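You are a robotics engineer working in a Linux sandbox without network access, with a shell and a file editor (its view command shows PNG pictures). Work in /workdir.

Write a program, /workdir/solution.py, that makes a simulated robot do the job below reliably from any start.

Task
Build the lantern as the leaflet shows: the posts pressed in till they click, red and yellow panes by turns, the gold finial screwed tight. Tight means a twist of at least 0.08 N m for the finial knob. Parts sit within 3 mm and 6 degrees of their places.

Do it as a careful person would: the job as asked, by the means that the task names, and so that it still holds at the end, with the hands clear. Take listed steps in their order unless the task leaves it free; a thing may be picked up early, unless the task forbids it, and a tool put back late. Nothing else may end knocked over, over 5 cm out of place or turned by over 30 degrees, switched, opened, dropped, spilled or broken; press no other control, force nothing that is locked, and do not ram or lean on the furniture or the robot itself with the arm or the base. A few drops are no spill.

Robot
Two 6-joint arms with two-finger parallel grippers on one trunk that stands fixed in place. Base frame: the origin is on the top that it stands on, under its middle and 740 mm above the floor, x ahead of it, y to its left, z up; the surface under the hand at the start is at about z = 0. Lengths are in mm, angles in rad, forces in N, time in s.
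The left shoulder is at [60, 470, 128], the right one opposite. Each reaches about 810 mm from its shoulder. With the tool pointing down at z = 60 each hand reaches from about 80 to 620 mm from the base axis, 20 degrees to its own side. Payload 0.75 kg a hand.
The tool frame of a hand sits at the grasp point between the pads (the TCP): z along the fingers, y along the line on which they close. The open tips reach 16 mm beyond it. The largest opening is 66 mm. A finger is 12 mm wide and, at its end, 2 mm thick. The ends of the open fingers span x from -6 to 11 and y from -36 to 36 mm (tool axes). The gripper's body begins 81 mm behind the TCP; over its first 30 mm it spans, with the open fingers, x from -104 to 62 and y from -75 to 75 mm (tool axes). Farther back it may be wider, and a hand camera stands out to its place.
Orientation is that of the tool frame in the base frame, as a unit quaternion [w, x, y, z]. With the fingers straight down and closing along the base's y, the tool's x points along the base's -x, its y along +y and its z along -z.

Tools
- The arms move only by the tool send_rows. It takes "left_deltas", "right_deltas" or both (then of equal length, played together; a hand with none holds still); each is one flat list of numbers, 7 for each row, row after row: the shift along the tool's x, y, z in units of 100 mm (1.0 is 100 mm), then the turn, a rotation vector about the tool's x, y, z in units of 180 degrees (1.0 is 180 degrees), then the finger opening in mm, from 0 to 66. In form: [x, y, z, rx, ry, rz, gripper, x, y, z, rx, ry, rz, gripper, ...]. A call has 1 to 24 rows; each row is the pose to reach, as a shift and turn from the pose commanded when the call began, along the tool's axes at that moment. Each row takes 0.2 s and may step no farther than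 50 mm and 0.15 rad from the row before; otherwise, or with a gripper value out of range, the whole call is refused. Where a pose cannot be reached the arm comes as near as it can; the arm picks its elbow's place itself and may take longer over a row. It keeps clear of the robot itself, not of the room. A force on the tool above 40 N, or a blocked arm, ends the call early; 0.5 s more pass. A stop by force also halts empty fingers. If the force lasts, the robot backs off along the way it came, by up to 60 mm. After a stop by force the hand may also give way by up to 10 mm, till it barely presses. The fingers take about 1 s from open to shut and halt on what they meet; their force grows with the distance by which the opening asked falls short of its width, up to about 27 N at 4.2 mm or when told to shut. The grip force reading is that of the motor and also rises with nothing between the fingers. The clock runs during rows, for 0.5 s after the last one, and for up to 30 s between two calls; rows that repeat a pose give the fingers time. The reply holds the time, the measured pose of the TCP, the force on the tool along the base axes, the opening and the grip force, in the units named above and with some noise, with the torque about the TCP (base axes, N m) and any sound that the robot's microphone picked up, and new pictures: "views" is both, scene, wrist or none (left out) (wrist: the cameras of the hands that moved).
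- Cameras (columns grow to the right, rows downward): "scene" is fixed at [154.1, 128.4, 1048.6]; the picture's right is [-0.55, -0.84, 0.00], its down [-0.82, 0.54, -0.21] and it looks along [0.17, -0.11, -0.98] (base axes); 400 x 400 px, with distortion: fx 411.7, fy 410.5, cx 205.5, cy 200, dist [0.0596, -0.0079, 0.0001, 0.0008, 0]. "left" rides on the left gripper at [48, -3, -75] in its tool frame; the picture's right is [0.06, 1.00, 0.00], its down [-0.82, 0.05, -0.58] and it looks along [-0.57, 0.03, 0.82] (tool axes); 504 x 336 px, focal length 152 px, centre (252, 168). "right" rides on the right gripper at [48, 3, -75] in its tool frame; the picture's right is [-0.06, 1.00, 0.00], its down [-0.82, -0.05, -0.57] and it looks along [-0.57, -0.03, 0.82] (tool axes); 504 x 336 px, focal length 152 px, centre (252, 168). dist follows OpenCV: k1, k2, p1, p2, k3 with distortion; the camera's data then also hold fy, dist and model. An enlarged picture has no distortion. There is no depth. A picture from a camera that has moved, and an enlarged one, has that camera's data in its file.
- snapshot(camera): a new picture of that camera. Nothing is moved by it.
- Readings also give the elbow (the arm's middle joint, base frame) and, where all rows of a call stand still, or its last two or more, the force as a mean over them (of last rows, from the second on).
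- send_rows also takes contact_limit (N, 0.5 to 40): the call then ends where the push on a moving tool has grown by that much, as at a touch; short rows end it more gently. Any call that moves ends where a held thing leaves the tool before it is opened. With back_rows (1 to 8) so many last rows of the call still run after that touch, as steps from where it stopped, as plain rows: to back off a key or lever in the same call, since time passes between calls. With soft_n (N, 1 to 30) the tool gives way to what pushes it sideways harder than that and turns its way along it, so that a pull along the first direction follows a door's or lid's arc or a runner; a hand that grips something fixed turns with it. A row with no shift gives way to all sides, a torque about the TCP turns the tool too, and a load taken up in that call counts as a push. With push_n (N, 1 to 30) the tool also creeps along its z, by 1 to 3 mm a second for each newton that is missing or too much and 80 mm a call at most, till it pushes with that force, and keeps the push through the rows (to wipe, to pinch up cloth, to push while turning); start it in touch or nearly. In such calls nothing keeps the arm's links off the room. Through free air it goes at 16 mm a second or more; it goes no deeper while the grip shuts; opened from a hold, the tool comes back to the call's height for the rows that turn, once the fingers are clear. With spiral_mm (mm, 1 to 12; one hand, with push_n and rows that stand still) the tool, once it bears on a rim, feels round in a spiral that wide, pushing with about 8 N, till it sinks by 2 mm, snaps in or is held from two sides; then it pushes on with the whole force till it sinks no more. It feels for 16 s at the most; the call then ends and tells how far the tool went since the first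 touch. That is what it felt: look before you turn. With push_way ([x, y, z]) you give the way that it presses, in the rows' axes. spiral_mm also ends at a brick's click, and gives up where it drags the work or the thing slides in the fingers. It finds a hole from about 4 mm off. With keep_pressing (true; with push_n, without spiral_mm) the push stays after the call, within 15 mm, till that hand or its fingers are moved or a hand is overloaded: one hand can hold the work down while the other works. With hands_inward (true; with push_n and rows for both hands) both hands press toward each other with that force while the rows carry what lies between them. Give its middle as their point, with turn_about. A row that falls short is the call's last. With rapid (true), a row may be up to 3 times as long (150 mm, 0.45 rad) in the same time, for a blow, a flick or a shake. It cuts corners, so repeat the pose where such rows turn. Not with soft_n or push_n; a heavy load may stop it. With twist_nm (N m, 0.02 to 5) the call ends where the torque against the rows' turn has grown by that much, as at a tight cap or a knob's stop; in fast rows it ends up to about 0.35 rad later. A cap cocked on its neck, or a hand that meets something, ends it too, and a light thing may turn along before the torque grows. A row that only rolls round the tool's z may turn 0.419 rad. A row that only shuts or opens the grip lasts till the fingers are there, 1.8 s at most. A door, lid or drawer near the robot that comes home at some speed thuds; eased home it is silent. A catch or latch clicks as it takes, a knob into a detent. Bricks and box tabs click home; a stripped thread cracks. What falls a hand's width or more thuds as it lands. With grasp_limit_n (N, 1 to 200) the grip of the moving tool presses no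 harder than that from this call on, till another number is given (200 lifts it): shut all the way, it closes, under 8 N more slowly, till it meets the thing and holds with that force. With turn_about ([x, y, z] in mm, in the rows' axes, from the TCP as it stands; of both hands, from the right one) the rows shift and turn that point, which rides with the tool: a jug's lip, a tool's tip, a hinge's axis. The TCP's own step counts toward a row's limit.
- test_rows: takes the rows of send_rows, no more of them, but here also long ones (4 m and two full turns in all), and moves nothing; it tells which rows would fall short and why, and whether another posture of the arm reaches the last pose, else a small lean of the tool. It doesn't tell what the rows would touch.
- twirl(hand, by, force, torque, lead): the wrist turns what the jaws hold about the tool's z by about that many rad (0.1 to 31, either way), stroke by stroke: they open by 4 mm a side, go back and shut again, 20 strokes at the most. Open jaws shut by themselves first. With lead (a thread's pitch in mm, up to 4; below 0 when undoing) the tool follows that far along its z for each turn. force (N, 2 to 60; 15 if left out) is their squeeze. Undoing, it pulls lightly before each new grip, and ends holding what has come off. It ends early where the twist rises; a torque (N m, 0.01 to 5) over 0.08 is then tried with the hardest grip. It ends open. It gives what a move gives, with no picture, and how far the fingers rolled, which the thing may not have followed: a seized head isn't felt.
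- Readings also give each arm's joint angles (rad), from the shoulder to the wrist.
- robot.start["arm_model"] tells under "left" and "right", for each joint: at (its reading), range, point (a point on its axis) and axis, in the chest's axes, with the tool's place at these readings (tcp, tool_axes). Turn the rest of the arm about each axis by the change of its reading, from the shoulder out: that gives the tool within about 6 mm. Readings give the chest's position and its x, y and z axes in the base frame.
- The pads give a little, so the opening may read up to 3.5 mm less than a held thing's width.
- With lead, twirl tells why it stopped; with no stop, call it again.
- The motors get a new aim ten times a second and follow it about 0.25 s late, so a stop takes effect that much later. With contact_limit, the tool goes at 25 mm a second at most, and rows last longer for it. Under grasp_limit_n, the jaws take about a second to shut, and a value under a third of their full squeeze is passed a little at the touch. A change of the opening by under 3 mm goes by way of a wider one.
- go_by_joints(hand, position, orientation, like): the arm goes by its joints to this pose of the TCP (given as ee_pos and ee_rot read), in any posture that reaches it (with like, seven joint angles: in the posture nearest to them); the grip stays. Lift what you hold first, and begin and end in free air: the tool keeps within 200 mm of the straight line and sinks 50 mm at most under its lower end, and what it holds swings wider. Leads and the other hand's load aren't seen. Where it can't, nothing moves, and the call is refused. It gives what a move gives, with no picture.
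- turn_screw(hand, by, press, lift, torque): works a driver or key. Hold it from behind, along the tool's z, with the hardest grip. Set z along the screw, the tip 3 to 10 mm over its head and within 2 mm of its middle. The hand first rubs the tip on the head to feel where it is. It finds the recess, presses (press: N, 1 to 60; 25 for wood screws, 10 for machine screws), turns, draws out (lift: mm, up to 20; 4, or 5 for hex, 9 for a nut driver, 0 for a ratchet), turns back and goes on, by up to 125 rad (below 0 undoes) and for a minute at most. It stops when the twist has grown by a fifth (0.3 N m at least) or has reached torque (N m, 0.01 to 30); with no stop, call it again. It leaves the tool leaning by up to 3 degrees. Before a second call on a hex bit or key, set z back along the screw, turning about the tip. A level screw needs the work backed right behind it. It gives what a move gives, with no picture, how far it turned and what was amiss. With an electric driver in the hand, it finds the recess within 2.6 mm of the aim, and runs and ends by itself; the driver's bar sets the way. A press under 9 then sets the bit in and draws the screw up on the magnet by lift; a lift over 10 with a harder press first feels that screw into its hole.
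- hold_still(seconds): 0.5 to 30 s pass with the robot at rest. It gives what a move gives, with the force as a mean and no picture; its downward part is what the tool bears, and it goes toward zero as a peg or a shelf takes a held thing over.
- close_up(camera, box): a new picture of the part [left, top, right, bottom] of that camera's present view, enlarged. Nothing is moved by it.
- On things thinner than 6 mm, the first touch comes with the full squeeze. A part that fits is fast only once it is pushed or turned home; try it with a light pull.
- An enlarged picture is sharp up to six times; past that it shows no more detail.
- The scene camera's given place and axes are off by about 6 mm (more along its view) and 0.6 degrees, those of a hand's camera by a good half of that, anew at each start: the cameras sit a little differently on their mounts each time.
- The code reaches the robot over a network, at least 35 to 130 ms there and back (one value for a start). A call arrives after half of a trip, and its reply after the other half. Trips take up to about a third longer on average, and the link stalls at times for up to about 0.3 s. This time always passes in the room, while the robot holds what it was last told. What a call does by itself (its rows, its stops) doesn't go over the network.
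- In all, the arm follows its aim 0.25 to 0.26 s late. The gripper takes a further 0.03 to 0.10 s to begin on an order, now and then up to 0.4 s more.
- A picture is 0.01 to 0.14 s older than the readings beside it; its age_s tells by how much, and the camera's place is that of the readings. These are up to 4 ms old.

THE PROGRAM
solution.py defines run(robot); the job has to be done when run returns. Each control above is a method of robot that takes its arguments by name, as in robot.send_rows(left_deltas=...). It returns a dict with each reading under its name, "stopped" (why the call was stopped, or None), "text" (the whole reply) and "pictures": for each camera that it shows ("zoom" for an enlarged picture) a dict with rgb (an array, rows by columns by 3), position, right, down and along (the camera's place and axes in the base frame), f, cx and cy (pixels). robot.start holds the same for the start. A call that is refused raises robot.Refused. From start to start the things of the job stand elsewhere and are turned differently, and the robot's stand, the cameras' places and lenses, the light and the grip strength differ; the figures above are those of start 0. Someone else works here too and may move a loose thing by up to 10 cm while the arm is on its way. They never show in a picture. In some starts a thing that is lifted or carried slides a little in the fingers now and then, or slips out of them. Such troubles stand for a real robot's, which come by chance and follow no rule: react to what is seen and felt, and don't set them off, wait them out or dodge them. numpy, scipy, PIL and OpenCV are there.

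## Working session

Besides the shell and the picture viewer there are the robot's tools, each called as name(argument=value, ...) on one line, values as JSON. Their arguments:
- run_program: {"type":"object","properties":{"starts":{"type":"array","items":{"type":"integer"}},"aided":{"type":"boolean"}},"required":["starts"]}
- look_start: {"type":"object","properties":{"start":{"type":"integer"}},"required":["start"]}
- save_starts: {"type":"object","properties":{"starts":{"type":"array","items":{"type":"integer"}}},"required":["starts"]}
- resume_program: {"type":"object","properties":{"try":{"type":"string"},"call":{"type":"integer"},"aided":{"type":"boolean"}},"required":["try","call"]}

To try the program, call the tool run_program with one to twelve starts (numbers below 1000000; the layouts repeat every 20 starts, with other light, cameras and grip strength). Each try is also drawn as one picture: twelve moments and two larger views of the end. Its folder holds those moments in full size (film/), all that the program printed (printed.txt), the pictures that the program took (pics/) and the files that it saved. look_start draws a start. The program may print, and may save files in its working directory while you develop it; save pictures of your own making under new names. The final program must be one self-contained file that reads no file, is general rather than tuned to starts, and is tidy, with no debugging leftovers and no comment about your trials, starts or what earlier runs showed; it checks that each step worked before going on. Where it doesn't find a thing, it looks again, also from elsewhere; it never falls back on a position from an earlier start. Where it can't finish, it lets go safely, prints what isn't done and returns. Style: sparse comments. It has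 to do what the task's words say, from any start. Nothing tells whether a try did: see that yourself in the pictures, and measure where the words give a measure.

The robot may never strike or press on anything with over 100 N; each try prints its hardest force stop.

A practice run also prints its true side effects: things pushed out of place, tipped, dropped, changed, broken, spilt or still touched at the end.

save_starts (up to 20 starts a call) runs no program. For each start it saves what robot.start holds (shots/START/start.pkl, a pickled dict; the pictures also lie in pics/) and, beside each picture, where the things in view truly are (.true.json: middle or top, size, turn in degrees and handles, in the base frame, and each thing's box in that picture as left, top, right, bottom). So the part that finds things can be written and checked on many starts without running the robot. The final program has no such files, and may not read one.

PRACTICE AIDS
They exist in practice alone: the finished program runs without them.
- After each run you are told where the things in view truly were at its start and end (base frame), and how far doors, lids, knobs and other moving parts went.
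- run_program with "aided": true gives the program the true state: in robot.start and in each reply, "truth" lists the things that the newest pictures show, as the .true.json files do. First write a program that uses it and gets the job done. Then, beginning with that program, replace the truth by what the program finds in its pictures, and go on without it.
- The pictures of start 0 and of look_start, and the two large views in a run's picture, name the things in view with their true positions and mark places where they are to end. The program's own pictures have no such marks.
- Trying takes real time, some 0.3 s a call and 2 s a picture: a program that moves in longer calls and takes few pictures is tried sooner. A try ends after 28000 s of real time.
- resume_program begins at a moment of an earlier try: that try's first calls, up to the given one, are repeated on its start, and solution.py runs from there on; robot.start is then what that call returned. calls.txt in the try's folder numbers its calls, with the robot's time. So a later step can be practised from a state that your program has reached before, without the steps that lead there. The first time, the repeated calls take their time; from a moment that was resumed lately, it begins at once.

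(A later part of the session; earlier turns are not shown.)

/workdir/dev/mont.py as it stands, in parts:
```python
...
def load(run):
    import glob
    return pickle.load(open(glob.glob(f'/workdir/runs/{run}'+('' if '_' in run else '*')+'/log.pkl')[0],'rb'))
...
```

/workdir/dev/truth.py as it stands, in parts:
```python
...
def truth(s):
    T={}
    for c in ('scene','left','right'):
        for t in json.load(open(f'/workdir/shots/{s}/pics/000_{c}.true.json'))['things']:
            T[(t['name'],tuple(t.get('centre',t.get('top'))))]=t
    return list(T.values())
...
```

```bash
cd /workdir/dev; for f in b8.py b9.py b10.py b11.py b12.py b13.py; do echo "## $f"; cat $f; done; cat tools.py logger.py dbg.py truth.py basepos.py
```

```text
## b8.py
def body(job):
    a,b=job.arms
    t=one(job,CANDLE); place=raised(job.base.T,-12)
    fetch(job,a,[t],place,32); P=to_place(job,a,t,place,32); p=P[:3,3]+UP*12; tip=lambda: (a.held()[:3,3]-p).round(1)
    for k in range(12):
        d=job.peck(a,raised(P,12)); say('peck',job.hovered.round(1),tip())
        if d>2: break
    else: return
    for F in(1,): a.press(P@inv(a.hold),a.hold[:3,3],F); say('press',F,tip())
    a.relax()
    leave(job,a,t,P)
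    order=sorted(range(6),key=lambda k:-norm((job.base.T@hole_place(k))[:3,3]-a.shoulder))
    for n,k in enumerate(order):
        place=raised(job.base.T@hole_place(k),-10)
        post=fetch(job,a,[t for t in job.things if t.kind is POST and not t.placed],place,35)
        P=to_place(job,a,post,place,35); p=P[:3,3]+UP*10
        a.heard=''
        for k in range(8):
            d=job.peck(a,raised(P,10)); say('peck',job.hovered.round(1),tip())
            if d>2: break
        else: return
        for F in(1,3,5,8,12):
            a.press(P@inv(a.hold),a.hold[:3,3],F); say('press',F,tip(),a.heard)
            if a.heard: break
        else: return
        a.relax()
        leave(job,a,post,P)
    job.park(a); checkpoint(job,'posts')
    k=max(range(6),key=lambda k:norm((job.base.T@slot_place(k))[:3,3]-b.shoulder))
    place=raised(job.base.T@slot_place(k),-10)
    t=fetch(job,b,[t for t in job.things if t.colour=='red'],place,15)
    checkpoint(job,'pane')
    job.travel(b,flat(440,-110,60,50*DEG)@inv(b.hold)); job.measure_hold(b)
    p=b.held()[:3,3]
    sideview(job,a,p,'pane',30,dist=70,leans=(75,65,55),heads=(0,15,-15,30,-30))
    job.travel(b,flat(440,-110,60,120*DEG)@inv(b.hold)); job.measure_hold(b); p=b.held()[:3,3]
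    v=a.look(p+15*np.array([(1,1,1),(-1,-1,1),(1,-1,-1),(-1,1,-1)])); H.R.note('side','pane2',v,p)
    v=a.look(p+90*np.array([(1,1,1.5),(-1,-1,1),(1,-1,-.2),(-1,1,-.2)])); H.R.note('side','pane3',v,p)
run=guarded(body,'/workdir/runs/010_start0/cp_cal.pkl')
## b9.py
def body(job):
    a,b=job.arms
    order=sorted(range(6),key=lambda k:-norm((job.base.T@slot_place(k))[:3,3]-b.shoulder))
    for n,k in enumerate(order):
        if not n: continue
        place=raised(job.base.T@slot_place(k),-12)
        t=fetch(job,b,[t for t in job.things if t.colour==('red','yellow')[(k-order[0])%2] and not t.placed],place,15)
        room=Room(b,[x for x in job.things if x is not t],17)
        P,c=job.best_turn(b,room,place,PANE.turns,inv(b.hold),20)
        out=place[:3,0]
        for d in (20,-20):
            over=pose(out*d+UP*24)@P@inv(b.hold); t0=time.time()
            try: job.travel(b,over); break
            except Trouble as e: say(d,e,round(time.time()-t0))
        else: return
        B=job.base.T
        h0=b.hold.copy(); f=job.measure_hold(b); say('hold',gap_between(h0,b.hold)*K6,round(f.share,2))
        f=job.refit(job.view_of(b,job.base),job.base,(1,1,.7,.004,.004,.004),2.5); say('base',gap_between(B,f.T)*K6,round(f.share,2),f.seen)
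        P=f.T@inv(B)@P; tip=lambda: (gap_between(raised(P,12),b.held())*K6).round(1)
        b.glide(raised(P,20)@inv(b.hold),4); say('between',tip())
        for j in range(10):
            d=job.peck(b,raised(P,12),5); say('peck',job.hovered.round(1),tip())
            if d>3: break
        else: return
        for F in(1,): b.press(P@inv(b.hold),b.hold[:3,3],F); say('press',F,tip(),b.heard)
        b.relax()
        leave(job,b,t,P)
    job.park(b); checkpoint(job,'panes')
    t=one(job,ROOF); f=job.overlook(b,t.middle(),170); v=job.view_of(b,t,20); H.R.note('side','rooftop',v,t.T[:3,3])
    sideview(job,b,t.middle(),'roof',80,dist=150,leans=(80,70,60),heads=(0,-15,15,-30,30,-50,50),height=10)
    job.park(b)
    t=one(job,FRAME); place=raised(job.base.T,122)
    fetch(job,a,[t],place,28); checkpoint(job,'frame')
    P=to_place(job,a,t,place,28); tip=lambda: (gap_between(P,a.held())*K6).round(1)
    for j in range(5):
        d=job.peck(a,raised(P,13),7); say('peck',job.hovered.round(1),tip())
        if d>4: break
    else: return
    for F in(1,3): a.press(P@inv(a.hold),PADS,F); say('press',F,tip(),a.heard)
    a.relax(); leave(job,a,t,P); f=job.refit_resting(a,t,3); say('frame',gap_between(P,f.T)*K6,f.share)
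    job.park(a); checkpoint(job,'framed')
run=guarded(body,'/workdir/runs/018_start0/cp_fail.pkl')
## b10.py
def body(job):
    a,b=job.arms
    a.lose_aim(); a.glide(raised(a.tool(),60),10); a.fix_aim()
    t=one(job,FRAME); t.T=flat(209.5,246.3,0,-35*DEG)
    t=one(job,ROOF); m=t.middle(); b.set_grip(66)
    for turn,lean,d in ((0,0,130),(0,25,130),(50,20,130),(-50,20,130),(100,5,130),(-100,5,130),(0,40,130)):
        T=pointing(m,b.heading(m)+turn*DEG,lean*DEG)@pose((0,0,-d)); q=b.reach(T)
        if q is None: say('no',turn,lean); continue
        try: job.travel(b,q)
        except Trouble as e: say(e); continue
        H.R.note('side','roof',b.look(t.points(5)),t.T)
    job.park(b)
    t=one(job,FRAME); place=raised(job.base.T,122)
    fetch(job,a,[t],place,28); checkpoint(job,'frame')
    P=to_place(job,a,t,place,28); tip=lambda: (gap_between(P,a.held())*K6).round(1)
    sideview(job,b,P[:3,3]+UP*10,'frame',90,dist=190,leans=(75,65,55))
    for j in range(5):
        d=job.peck(a,raised(P,13),7); say('peck',job.hovered.round(1),tip())
        if d>4: break
    else: return
    for F in(1,3): a.press(P@inv(a.hold),a.hold[:3,3],F); say('press',F,tip(),a.heard)
    H.R.note('side','frame',b.look(t.points(10)),P)
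    a.relax(); leave(job,a,t,P); f=job.refit_resting(a,t,3); say('frame',gap_between(P,f.T)*K6,f.share)
    H.R.note('side','frame',b.look(t.points(10)),P)
    job.park(a); job.park(b); checkpoint(job,'framed')
run=guarded(body,'/workdir/runs/019_start0/cp_fail.pkl')
## b11.py
def body(job):
    a,b=job.arms
    fr=one(job,FRAME); job.overlook(b,fr.T[:3,3],270); f=job.refit_resting(b,fr,4); say('frame',gap_between(fr.T,f.T)*K6,f.share,f.T[:3,3]); F=flat(*f.T[:3,3],yaw_of(f.T))
    t=one(job,ROOF); t.T=flat(181,-297,0,12*DEG); place=raised(F,4)
    fetch(job,b,[t],place,26); checkpoint(job,'roof')
    P,c=job.best_turn(b,Room(b,[x for x in job.things if x is not t],40),place,ROOF.turns,inv(b.hold),26)
    job.travel(b,raised(P,30)@inv(b.hold))
    h0=b.hold.copy(); f=job.measure_hold(b); say('hold',gap_between(h0,b.hold)*K6,round(f.share,2)); tip=lambda: (gap_between(P,b.held())*K6).round(1)
    v=sideview(job,a,P[:3,3]+UP*20,'roof',70,dist=150,leans=(65,55)); H.R.note('held',b.held())
    for j in range(5):
        d=job.peck(b,raised(P,10),6); say('peck',job.hovered.round(1),tip())
        if d>3: break
    else: return
    b.heard=''
    for Fo in(1,3): b.press(P@inv(b.hold),b.hold[:3,3],Fo); say('press',Fo,tip(),b.heard)
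    H.R.note('side','roof',a.look(t.points(10)),P)
    b.relax(); b.set_grip(44); b.load=None; t.T=P; t.placed=True; b.glide(raised(b.tool(),35),10)
    f=job.refit_resting(b,t,3); say('roof',gap_between(P,f.T)*K6,f.share); t.T=f.T; R=flat(*f.T[:3,3],0)
    checkpoint(job,'roofed')
    t=one(job,FINIAL); FINIAL.grips=FINIAL.grips[:1]; place=raised(R,60)
    fetch(job,b,[t],place,22)
    P,c=job.best_turn(b,Room(b,[x for x in job.things if x is not t],40),place,FINIAL.turns,inv(b.hold),22)
    job.travel(b,raised(P,24)@inv(b.hold))
    h0=b.hold.copy(); f=job.measure_hold(b); say('hold',gap_between(h0,b.hold)*K6,round(f.share,2))
    ro=one(job,ROOF); f=job.refit_resting(b,ro,2); say('roof',gap_between(ro.T,f.T)*K6,f.share,f.seen)
    side=lambda tag: H.R.note('side',tag,a.look(P[:3,3]+np.array([(0,0,-15),(0,0,50),(20,0,0),(-20,0,0)])),P[:3,3])
    side('over'); checkpoint(job,'finial')
    for j in range(5):
        d=job.peck(b,raised(P,10),6); say('peck',job.hovered.round(1),tip()); side('peck')
        if d>1: break
    b.heard=''
    b.press(P@inv(b.hold),b.hold[:3,3],0.5); say('press',tip(),b.heard); side('pressed'); b.relax(); checkpoint(job,'onstud')
    for j in range(2):
        r=b.call('twirl',hand='right',by=6.3,force=15,torque=0.12,lead=1.0); print(r['text'][:900]); say(tip(),b.heard); side('twirled')
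run=guarded(body,'/workdir/runs/020_start0/cp_framed.pkl')
## b12.py
def leads(b,r):
    w=np.r_[r.get('right_mean force',r['right_contact_force']),np.array(r['right_torque'])*1000]
    return -(b.jacobian(b.q,b.read_pose(b.q)[:3,3]).T@w)/STIFFNESS
def body(job):
    a,b=job.arms
    ro=one(job,ROOF); R=flat(*ro.T[:3,3],0); t=b.load
    P=flat(*raised(R,60)[:3,3],yaw_of(b.held())); tip=lambda: (gap_between(flat(*P[:3,3]),flat(*b.held()[:3,3]))[:3]).round(1)
    q0=b.q.copy()
    for k in range(6):
        if k==3: b.fix_aim()
        b.send([q0+b.sag(q0)]*3); say(((b.q-q0)*1e3).round(1),'lead',leads(b,H.R.log[-1][2]).round(1))
    side=lambda tag: H.R.note('side',tag,a.look(P[:3,3]+np.array([(0,0,-3),(0,0,25),(14,0,0),(-14,0,0)])),P[:3,3],b.held())
    for j in range(8):
        d=job.peck(b,raised(P,10),6); say('peck',job.hovered.round(1),tip()); side('peck')
        if d>1: break
    else: return
    b.heard=''
    b.press(P@inv(b.hold),b.hold[:3,3],0.5); say('press',tip(),b.heard); side('pressed'); b.relax(); checkpoint(job,'onstud')
    for j in range(3):
        r=b.call('twirl',hand='right',by=6.3,force=15,torque=0.12,lead=1.0); print(r['text'].splitlines()[-4:]); say(tip(),b.heard); side('twirled')
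run=guarded(body,'/workdir/runs/021_start0/cp_finial.pkl')
## b13.py
def roll(b,by,pace=0.4,rest=2,**o):
    n=int(abs(by)/pace)+1
    rows=[[0,0,0,0,0,by*min(k,n)/n/np.pi,b.grip] for k in range(1,n+rest+1)]
    r=b.call('send_rows',**{b.hand+'_deltas':np.ravel(rows).tolist()},**o)
    b.aim=b.aim@flat(0,0,0,by)
    if r['stopped']: b.lose_aim()
    return r
def body(job):
    a,b=job.arms
    ro=one(job,ROOF); t=b.load; b.load=None; job.things.remove(t)
    S=apply(ro.T,(0,0,60))
    b.lose_aim(); b.set_grip(40); b.fix_aim()
    a.glide(a.tool()@pose((0,0,-70)),15)
    side=lambda tag: H.R.note('side',tag,a.look(S+np.array([(0,0,-3),(0,0,25),(14,0,0),(-14,0,0)])),S)
    z=4.0; say(b.limits[5])
    for j in range(8):
        b.grip=40; roll(b,-2.6-b.q[5]); b.fix_aim()
        q=b.reach(flat(*S[:2],S[2]+z+30,yaw_of(b.tool()))@pose((0,0,0),np.diag([1.,-1,-1])),b.q)
        b.follow([q]); b.settle(q,(0,0,10),.7,3)
        b.set_grip(0,grasp_limit_n=6); r=H.R.log[-1][2]; say('grip',b.gap,r['right_grasp_force'],(b.tool()[:3,3]-S).round(1),b.tool()[:2,2]*57.3)
        q5=b.q[5]; r=roll(b,5.2,0.26,twist_nm=0.06)
        say('rolled %.2f'%(b.q[5]-q5),r['right_torque'],r['right_contact_force'],r['stopped'] and r['stopped'][:110],b.heard,r['time']); z-=(b.q[5]-q5)/6.28; side('s')
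        if r['stopped']: break
    checkpoint(job,'seated')
    b.grip=40; b.set_grip(40); roll(b,-b.q[5]); b.fix_aim(); b.set_grip(0,grasp_limit_n=200)
    q5=b.q[5]; tot=0
    for k in range(30):
        d=.01 if k<12 else .02
        r=roll(b,d,rest=2); tot+=d
        say('aim %.0f q %.0f'%(tot*1e3,(b.q[5]-q5)*1e3),r['right_torque'][2],b.gap,b.heard,r['stopped'])
        if b.heard: break
run=guarded(body,'/workdir/runs/022_start0/cp_onstud.pkl')
import pickle, types, numpy as np, copy
def dump(o,path):
    class P(pickle.Pickler):
        def persistent_id(s,x):
            n=type(x).__name__
            if n=='Proxy': return ('robot',)
            if n=='Kind': return ('kind',x.name)
            if isinstance(x,(type,types.FunctionType)) and x.__name__ in('Job','Arm','Thing','View','Fit','Sight') : return ('name',x.__name__)
    with open(path,'wb') as f: P(f).dump(o)
def undump(G,path,R=None):
    class U(pickle.Unpickler):
        def persistent_load(s,p):
            if p[0]=='robot': return R
            if p[0]=='kind': return [v for v in G.values() if type(v).__name__=='Kind' and v.name==p[1]][0]
            return G[p[1]]
    return U(open(path,'rb')).load()
def store(job,name,n): dump((job,n),f'cp_{name}.pkl')
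def restore(G,path,R): return undump(G,path,R)
def watch(G,R):
    Fit=G['Fit']; View=G['View']; old=Fit.__init__
    View.__getstate__=lambda s:{k:(v if k!='arm' else getattr(v,'hand',v)) for k,v in s.__dict__.items() if k!='light'}
    def setstate(s,d): s.__dict__.update(d); s.light=(s.rgb.astype(np.float32)/255)**2.2
    View.__setstate__=setstate
    def init(s,views,shape,guess,doubt,slack,*a,**k):
        old(s,views,shape,guess,doubt,slack,*a,**k)
        if R is not None:
            E=[G['moved'](s.T,shape(G['apply'](G['inv'](s.T),v.T[:3,3]))) for v in views]
            nm=shape.__self__.kind.name+'_edges' if hasattr(shape,'__self__') else shape.__name__
            key=[id(v) for v in views]+[nm]
            if getattr(R,'_key',None)==key and R.notes[-1][1]=='fit':
                if R.notes[-1][-1]>=s.merit: return
                R.notes.pop()
            R._key=key; R._keep=views
            R.note('fit',nm,[copy.copy(v) for v in views],E,guess,s.T,s.share,s.seen,doubt,slack,s.merit)
    if R is not None: Fit.__init__=init
import pickle, time, traceback, numpy as np, cv2
class Proxy:
    def __init__(s,robot):
        s._r=robot; s.start=robot.start; s.Refused=robot.Refused; s.log=[('start',{},robot.start)]; s.tag=''; s.notes=[]; s.t0=time.time(); s.offset=0; s._key=None
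    def __getattr__(s,n):
        f=getattr(s._r,n)
        def g(**k):
            r=f(**k); s.log.append((n+':'+s.tag,k,r)); return r
        return g
    def calls(s): return len(s.log)-1+s.offset
    def note(s,*a): s.notes.append((s.calls(),)+a)
    def save(s):
        import tools
        pickle.dump(s.log,open('log.pkl','wb')); tools.dump(s.notes,'notes.pkl'); print('real time',round(time.time()-s.t0),'calls',s.calls())
from mont import *
from lib import *
np.set_printoptions(suppress=True,linewidth=170,precision=2)
K6=np.array([1,1,1,57.3,57.3,57.3])
class Fake:
    def __init__(s,st): s.start=st
def bright(i): return (255*(i/255.)**.6).astype(np.uint8)
def draw(v,items,sc=1):
    im=bright(v.rgb); im[v.covered>0]=im[v.covered>0]//2+np.array([0,0,70],np.uint8)
    im=cv2.resize(im,None,fx=sc,fy=sc,interpolation=cv2.INTER_CUBIC)
    for shape,T in items:
        E=moved(T,shape(apply(inv(T),v.T[:3,3]))); sh=v.shows(E[:,:3]); E=E[sh]
        if not len(E): continue
        uv=v.pixels(E[:,:3]); t,n,st=v.find_edges(E,2.5); ok=(st>.02)&(norm(t-uv)<1.2)
        for u,o in zip(uv,ok): cv2.circle(im,tuple(((u+.5)*sc*16-8).astype(int)),14,(0,255,0) if o else (255,0,255),-1,8,4)
    return im
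def refine(items,shape,g,sig,reaches=(8,5,3,2.5,2.5),psig=(5,5,1,.02,.02,.2)):
    """items: list of (views,T); shape(g,eye); returns g and poses"""
    g=np.array(g,float); n=len(g); x=np.zeros(n+6*len(items)); sig=np.array(sig,float); psig=np.array(psig,float)
    def un(x): return g+x[:n]*sig,[T@step(x[n+6*i:n+6*i+6]*psig) for i,(V,T) in enumerate(items)]
    for reach in reaches:
        gg,Ts=un(x); M=[]
        for i,(V,_) in enumerate(items):
            for v in V:
                eye=apply(inv(Ts[i]),v.T[:3,3]); E=moved(Ts[i],shape(gg,eye)); M.append((i,v,eye,v.shows(E[:,:3]))+v.find_edges(E,reach))
        def f(x):
            gg,Ts=un(x)
            return np.concatenate([((v.pixels(apply(Ts[i],shape(gg,eye)[:,:3]))-t)*nn).sum(1)*sh*np.clip(st/.04-.25,0,1) for i,v,eye,sh,t,nn,st in M]+[x*.5])
        o=least_squares(f,x,loss='cauchy',f_scale=reach/4,max_nfev=8); x=o.x
    return un(x)
def seg(a,b,out,rise,n=6):
    a,b=np.array(a,float),np.array(b,float); t=(b-a)/norm(b-a); u=np.linspace(.08,.92,n)[:,None]
    return np.c_[a+(b-a)*u,np.tile(np.r_[t,out,rise],(n,1))]
def fl(eye,low,high,rise,n=6):
    toward=np.arctan2(eye[1],eye[0]); slope=(high[0]-low[0])/(high[1]-low[1])
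    spread=np.arccos(np.clip((low[0]+slope*(eye[2]-low[1]))/norm(eye[:2]),-1,1))
    return np.vstack([seg(polar(low[0],a,low[1]),polar(high[0],a,high[1]),polar(1,a),rise,n) for a in(toward-spread,toward+spread)])
def ol(c,rise,n=6):
    c=np.array(c,float); m=c.mean(0); return np.vstack([seg(a,b,(a+b)/2-m,rise,n) for a,b in zip(c,np.roll(c,-1,0))])
import tools,glob,lib
tools.watch(vars(lib),None)
def rundir(run): return glob.glob(f'/workdir/runs/{run}'+('' if '_' in run else '*'))[0]
def notes(run): return tools.undump(vars(lib),rundir(run)+'/notes.pkl')
def overlay(v,E,label='',sc=1):
    im=draw(v,[(lambda e:E,np.eye(4))] if E is not None else [],sc); cv2.putText(im,label,(3,14),0,.5,(255,255,0),1); return im
def fits(N,sel=lambda n:True):
    return [overlay(v,E,f'{n[0]} {n[2]} {n[7]:.2f} {n[8]}') for n in N if n[1]=='fit' and sel(n) for v,E in zip(n[3],n[4])]
def side(v,xy,z0,z1,w,sc=6,grid=10):
    xy=np.array(xy,float); n=np.r_[xy-v.T[:2,3],0]; n/=norm(n); t=np.cross(n,UP)
    a=np.arange(-w,w,1/sc); z=np.arange(z1,z0,-1/sc); P=np.r_[xy,0]+a[None,:,None]*t+z[:,None,None]*UP
    im=bright(v.sample(v.rgb,v.pixels(P)))
    for k,zz in enumerate(z):
        if abs(zz-grid*round(zz/grid))<.5/sc: im[k,::5]=(0,255,255); cv2.putText(im,str(int(round(zz))),(0,k),0,.4,(255,255,0))
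    for k,aa in enumerate(a):
        if abs(aa-grid*round(aa/grid))<.5/sc: im[::5,k]=(0,255,255)
    return im
import json,glob
def truth(s):
    T={}
    for c in ('scene','left','right'):
        for t in json.load(open(f'/workdir/shots/{s}/pics/000_{c}.true.json'))['things']:
            T[(t['name'],tuple(t.get('centre',t.get('top'))))]=t
    return list(T.values())
if __name__=='__main__':
    import collections
    for s in range(20):
        by=collections.defaultdict(list)
        for t in truth(s): by[t['name']].append(t)
        print('---',s)
        for n,l in sorted(by.items()):
            print('  ',n,l[0]['size'],[(t['centre'][:2],t['yaw']) for t in l] if len(l)<2 else ([tuple(int(v) for v in t['centre'][:2]) for t in l],l[0]['yaw']))
from kin import *
from mont import *
def project(p,P):
    X=(P-p['position'])@np.array([p['right'],p['down'],p['along']]).T
    x,y=X[...,0]/X[...,2],X[...,1]/X[...,2]
    if 'dist' in p:
        k1,k2,p1,p2,k3=p['dist']; r=x*x+y*y; g=1+k1*r+k2*r*r+k3*r**3
        x,y=x*g+2*p1*x*y+p2*(r+2*x*x),y*g+p1*(r+2*y*y)+2*p2*x*y
    return np.stack([p['cx']+p['f']*x,p['cy']+p.get('fy',p['f'])*y],-1)
ims=[]
for s in range(20):
    p=pickle.load(open(f'../shots/{s}/start.pkl','rb'))['pictures']['scene']
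    X,Y=np.meshgrid(np.arange(450,130,-1.),np.arange(100,-220,-1.),indexing='ij')
    uv=project(p,np.stack([X,Y,X*0+30],-1)).astype(np.float32)-.5
    im=cv2.remap(p['rgb'],uv[...,0],uv[...,1],cv2.INTER_CUBIC)
    im=np.clip(im*1.6,0,255).astype(np.uint8)
    for x in range(150,450,50): cv2.line(im,(0,450-x),(320,450-x),(0,255,0) if x==300 else (0,120,0))
    for y in range(-200,100,50): cv2.line(im,(100-y,0),(100-y,320),(0,255,0) if y==0 else (0,120,0))
    cv2.putText(im,str(s),(5,20),0,0.7,(255,255,0),2)
    ims.append(im)
mont(ims,5)
```

View /workdir/start0/pics/000_scene.png

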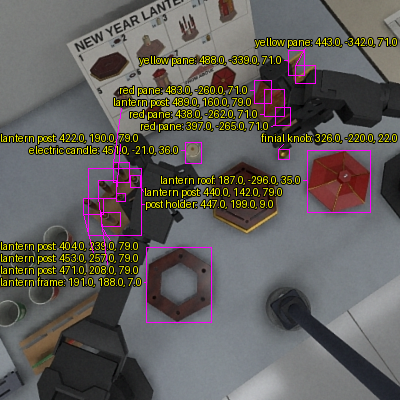

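View /workdir/dev/scenes0.png

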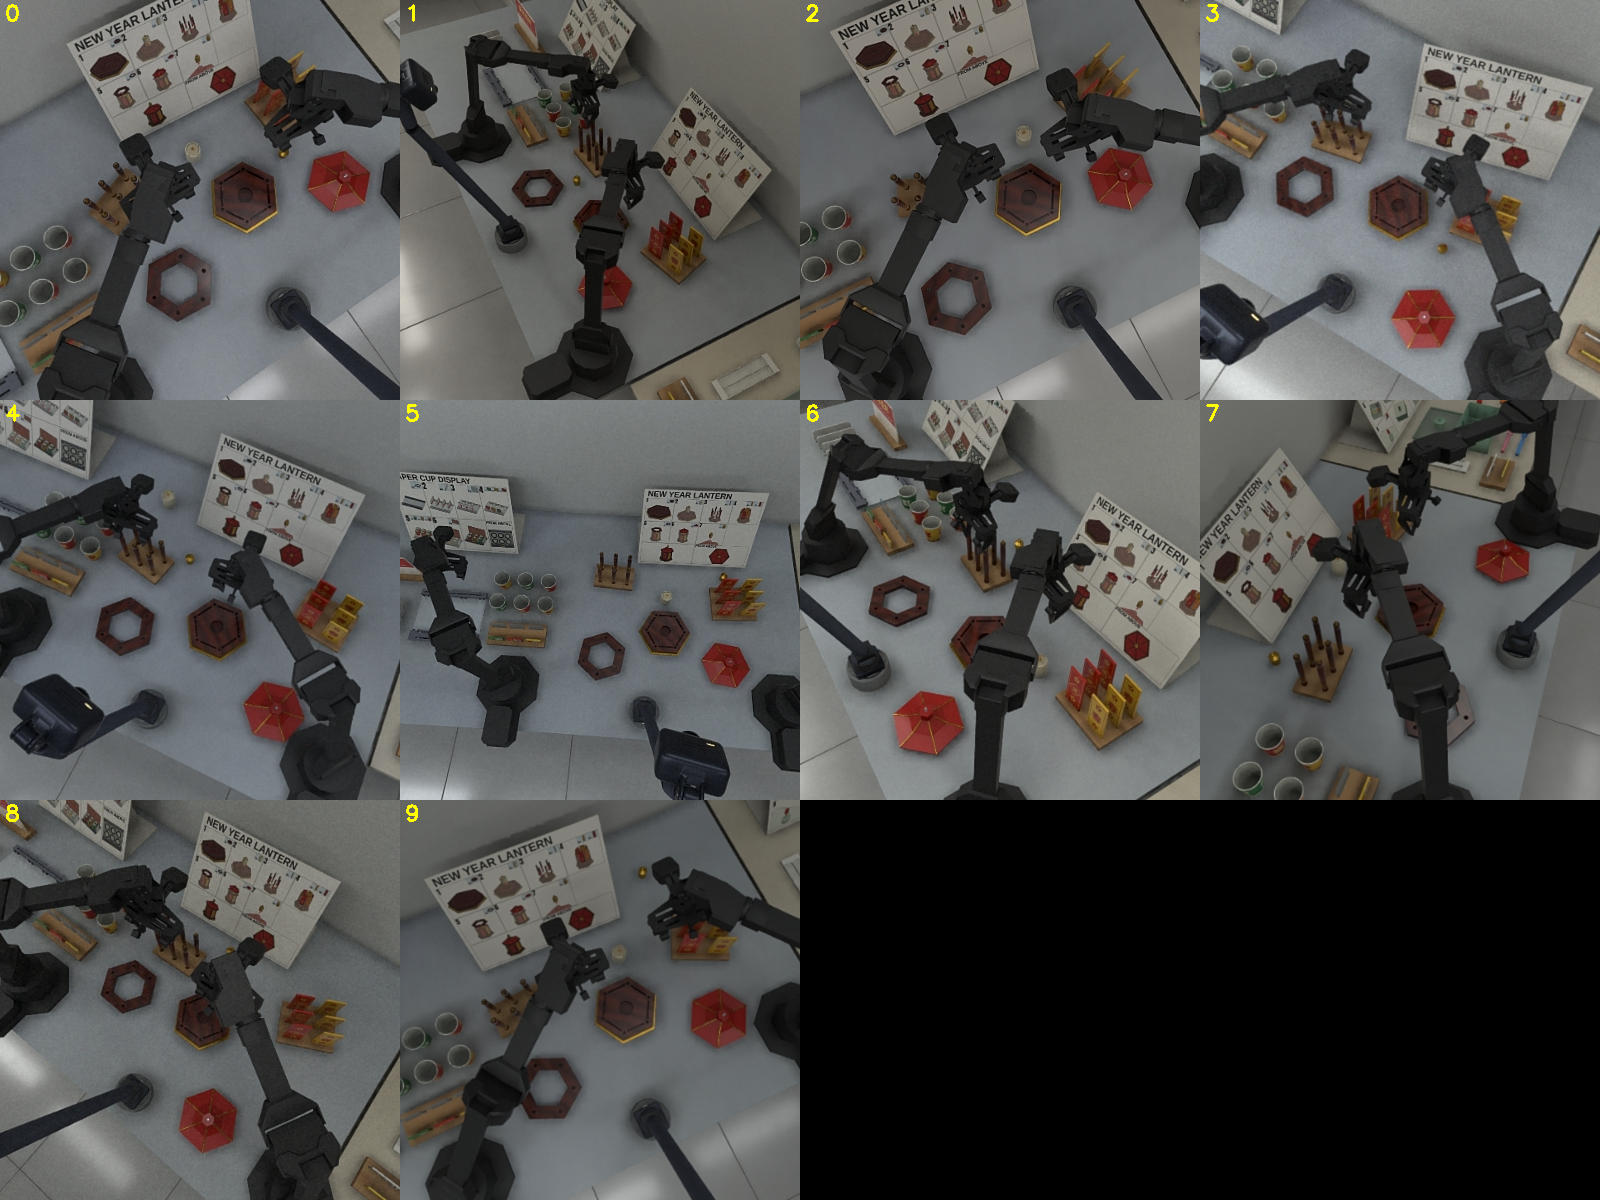

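```bash
cd /workdir/dev; cat mont.py; ls ../runs; python3 - <<'E'
import pickle,json
c=pickle.load(open('cal.pkl','rb')); print(type(c), list(c)[:10] if hasattr(c,'keys') else len(c))
k=list(c)[0]; print(type(c[k]), [type(x) for x in c[k]] if not hasattr(c[k],'keys') else c[k].keys())
from truth import truth
import collections
names=collections.Counter(t['name'] for s in range(20) for t in truth(s)); print(names)
for s in range(20):
    T=truth(s); g=lambda n:[(tuple(int(v) for v in t.get('centre',t.get('top'))[:2]),t['yaw']) for t in T if n in t['name']]
    print(s,'leaf',g('leaflet'),'base',g('base'),'candle',g('candle'),'fin',g('finial'),'hold',g('post holder'),'rack',g('rack'))
print([t for s in range(20) for t in truth(s) if 'leaf' in t['name']][:2],[t for s in range(20) for t in truth(s) if 'rack' in t['name']][:1],[t for s in range(20) for t in truth(s) if 'holder' in t['name']][:1])
E
```

```text
import sys,cv2,numpy as np,pickle
def mont(ims,cols,name='/workdir/dev/a.png',size=None):
    if size: ims=[cv2.resize(i,size,interpolation=cv2.INTER_AREA if i.shape[1]>size[0] else cv2.INTER_CUBIC) for i in ims]
    H=max(i.shape[0] for i in ims); W=max(i.shape[1] for i in ims)
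    rows=-(-len(ims)//cols); m=np.zeros((rows*H,cols*W,3),np.uint8)
    for k,i in enumerate(ims):
        if i.ndim==2: i=np.dstack([i]*3)
        m[k//cols*H:k//cols*H+i.shape[0],k%cols*W:k%cols*W+i.shape[1]]=i
    cv2.imwrite(name,m[:,:,::-1])
def load(run):
    import glob
    return pickle.load(open(glob.glob(f'/workdir/runs/{run}'+('' if '_' in run else '*')+'/log.pkl')[0],'rb'))
def pics(log):
    return [(n,c,p,r) for n,k,r in log for c,p in r.get('pictures',{}).items()]
002_start1
003_start5
004_start5
005_start5
006_start0
006_start1
006_start11
006_start3
007_start2
007_start4
008_start2
009_start0
010_start0
011_start0
012_start0
013_start0
014_start0
015_start0
016_start0
017_start0
018_start0
019_start0
020_start0
021_start0
022_start0
023_start0
<class 'dict'> ['005_start5', '006_start0', '006_start1', '006_start3', '006_start11']
<class 'tuple'> [<class 'list'>, <class 'numpy.ndarray'>]
Counter({'lantern post': 120, 'red pane': 60, 'yellow pane': 59, 'lantern frame': 20, 'lantern roof': 20, 'finial knob': 20, 'electric candle': 19, 'post holder': 1, 'lantern base': 1})
0 leaf [] base [] candle [((451, -21), -78.0)] fin [((326, -220), 84.0)] hold [((447, 199), -70.0)] rack []
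1 leaf [] base [] candle [((489, 118), -14.0)] fin [((288, 124), -159.0)] hold [] rack []
2 leaf [] base [] candle [((432, -78), -50.0)] fin [((410, 64), -83.0)] hold [] rack []
3 leaf [] base [] candle [((483, 278), -163.0)] fin [((243, -182), -169.0)] hold [] rack []
4 leaf [] base [] candle [((607, 242), -68.0)] fin [((452, 95), 101.0)] hold [] rack []
5 leaf [] base [] candle [((414, -71), 130.0)] fin [((523, -292), 38.0)] hold [] rack []
6 leaf [] base [] candle [((356, -208), 52.0)] fin [((547, 193), -162.0)] hold [] rack []
7 leaf [] base [] candle [((521, -91), -180.0)] fin [((546, 230), -5.0)] hold [] rack []
8 leaf [] base [((285, -20), -90.0)] candle [] fin [((514, 49), -9.0)] hold [] rack []
9 leaf [] base [] candle [((430, -119), 116.0)] fin [((631, -292), -163.0)] hold [] rack []
10 leaf [] base [] candle [((551, 237), -129.0)] fin [((402, -149), -36.0)] hold [] rack []
11 leaf [] base [] candle [((442, -44), -16.0)] fin [((446, 11), 7.0)] hold [] rack []
12 leaf [] base [] candle [((444, -2), -156.0)] fin [((474, -196), -140.0)] hold [] rack []
13 leaf [] base [] candle [((518, -32), -27.0)] fin [((448, -97), 123.0)] hold [] rack []
14 leaf [] base [] candle [((476, -36), -35.0)] fin [((344, -158), 126.0)] hold [] rack []
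15 leaf [] base [] candle [((513, 9), 156.0)] fin [((337, 128), -66.0)] hold [] rack []
16 leaf [] base [] candle [((413, -148), -92.0)] fin [((541, 159), -124.0)] hold [] rack []
17 leaf [] base [] candle [((430, -24), -73.0)] fin [((426, -148), -74.0)] hold [] rack []
18 leaf [] base [] candle [((463, -70), -88.0)] fin [((394, -451), -23.0)] hold [] rack []
19 leaf [] base [] candle [((520, -72), 146.0)] fin [((406, 79), -167.0)] hold [] rack []
[] [] [{'name': 'post holder', 'centre': [447.0, 199.0, 9.0], 'size': [150.0, 95.0, 17.0], 'yaw': -70.0, 'tilt': 0, 'foot_top_z': [0.0, 17.0], 'box': [405, 125, 486, 147]}]
```

```bash
df -h /workdir /tmp; du -sh /workdir/runs/* | tail -30; ls /workdir/runs/019_start0 | head -30; free -g
```

```text
Filesystem      Size  Used Avail Use% Mounted on
/dev/vda        252G  2.3G   79G   3% /
/dev/vda        252G  2.3G   79G   3% /
724K	/workdir/runs/002_start1
7.2M	/workdir/runs/003_start5
14M	/workdir/runs/004_start5
46M	/workdir/runs/005_start5
20M	/workdir/runs/006_start0
20M	/workdir/runs/006_start1
20M	/workdir/runs/006_start11
20M	/workdir/runs/006_start3
5.3M	/workdir/runs/007_start2
5.5M	/workdir/runs/007_start4
5.3M	/workdir/runs/008_start2
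44M	/workdir/runs/009_start0
35M	/workdir/runs/010_start0
3.5M	/workdir/runs/011_start0
3.4M	/workdir/runs/012_start0
36M	/workdir/runs/013_start0
39M	/workdir/runs/014_start0
68M	/workdir/runs/015_start0
64M	/workdir/runs/016_start0
11M	/workdir/runs/017_start0
12M	/workdir/runs/018_start0
44M	/workdir/runs/019_start0
22M	/workdir/runs/020_start0
35M	/workdir/runs/021_start0
12M	/workdir/runs/022_start0
14M	/workdir/runs/023_start0
calls.txt
cp_fail.pkl
cp_panes.pkl
film
film.png
log.pkl
notes.pkl
pics
printed.txt
solution.py
               total        used        free      shared  buff/cache   available
Mem:               3           0           3           0           0           3
Swap:              0           0           0
```

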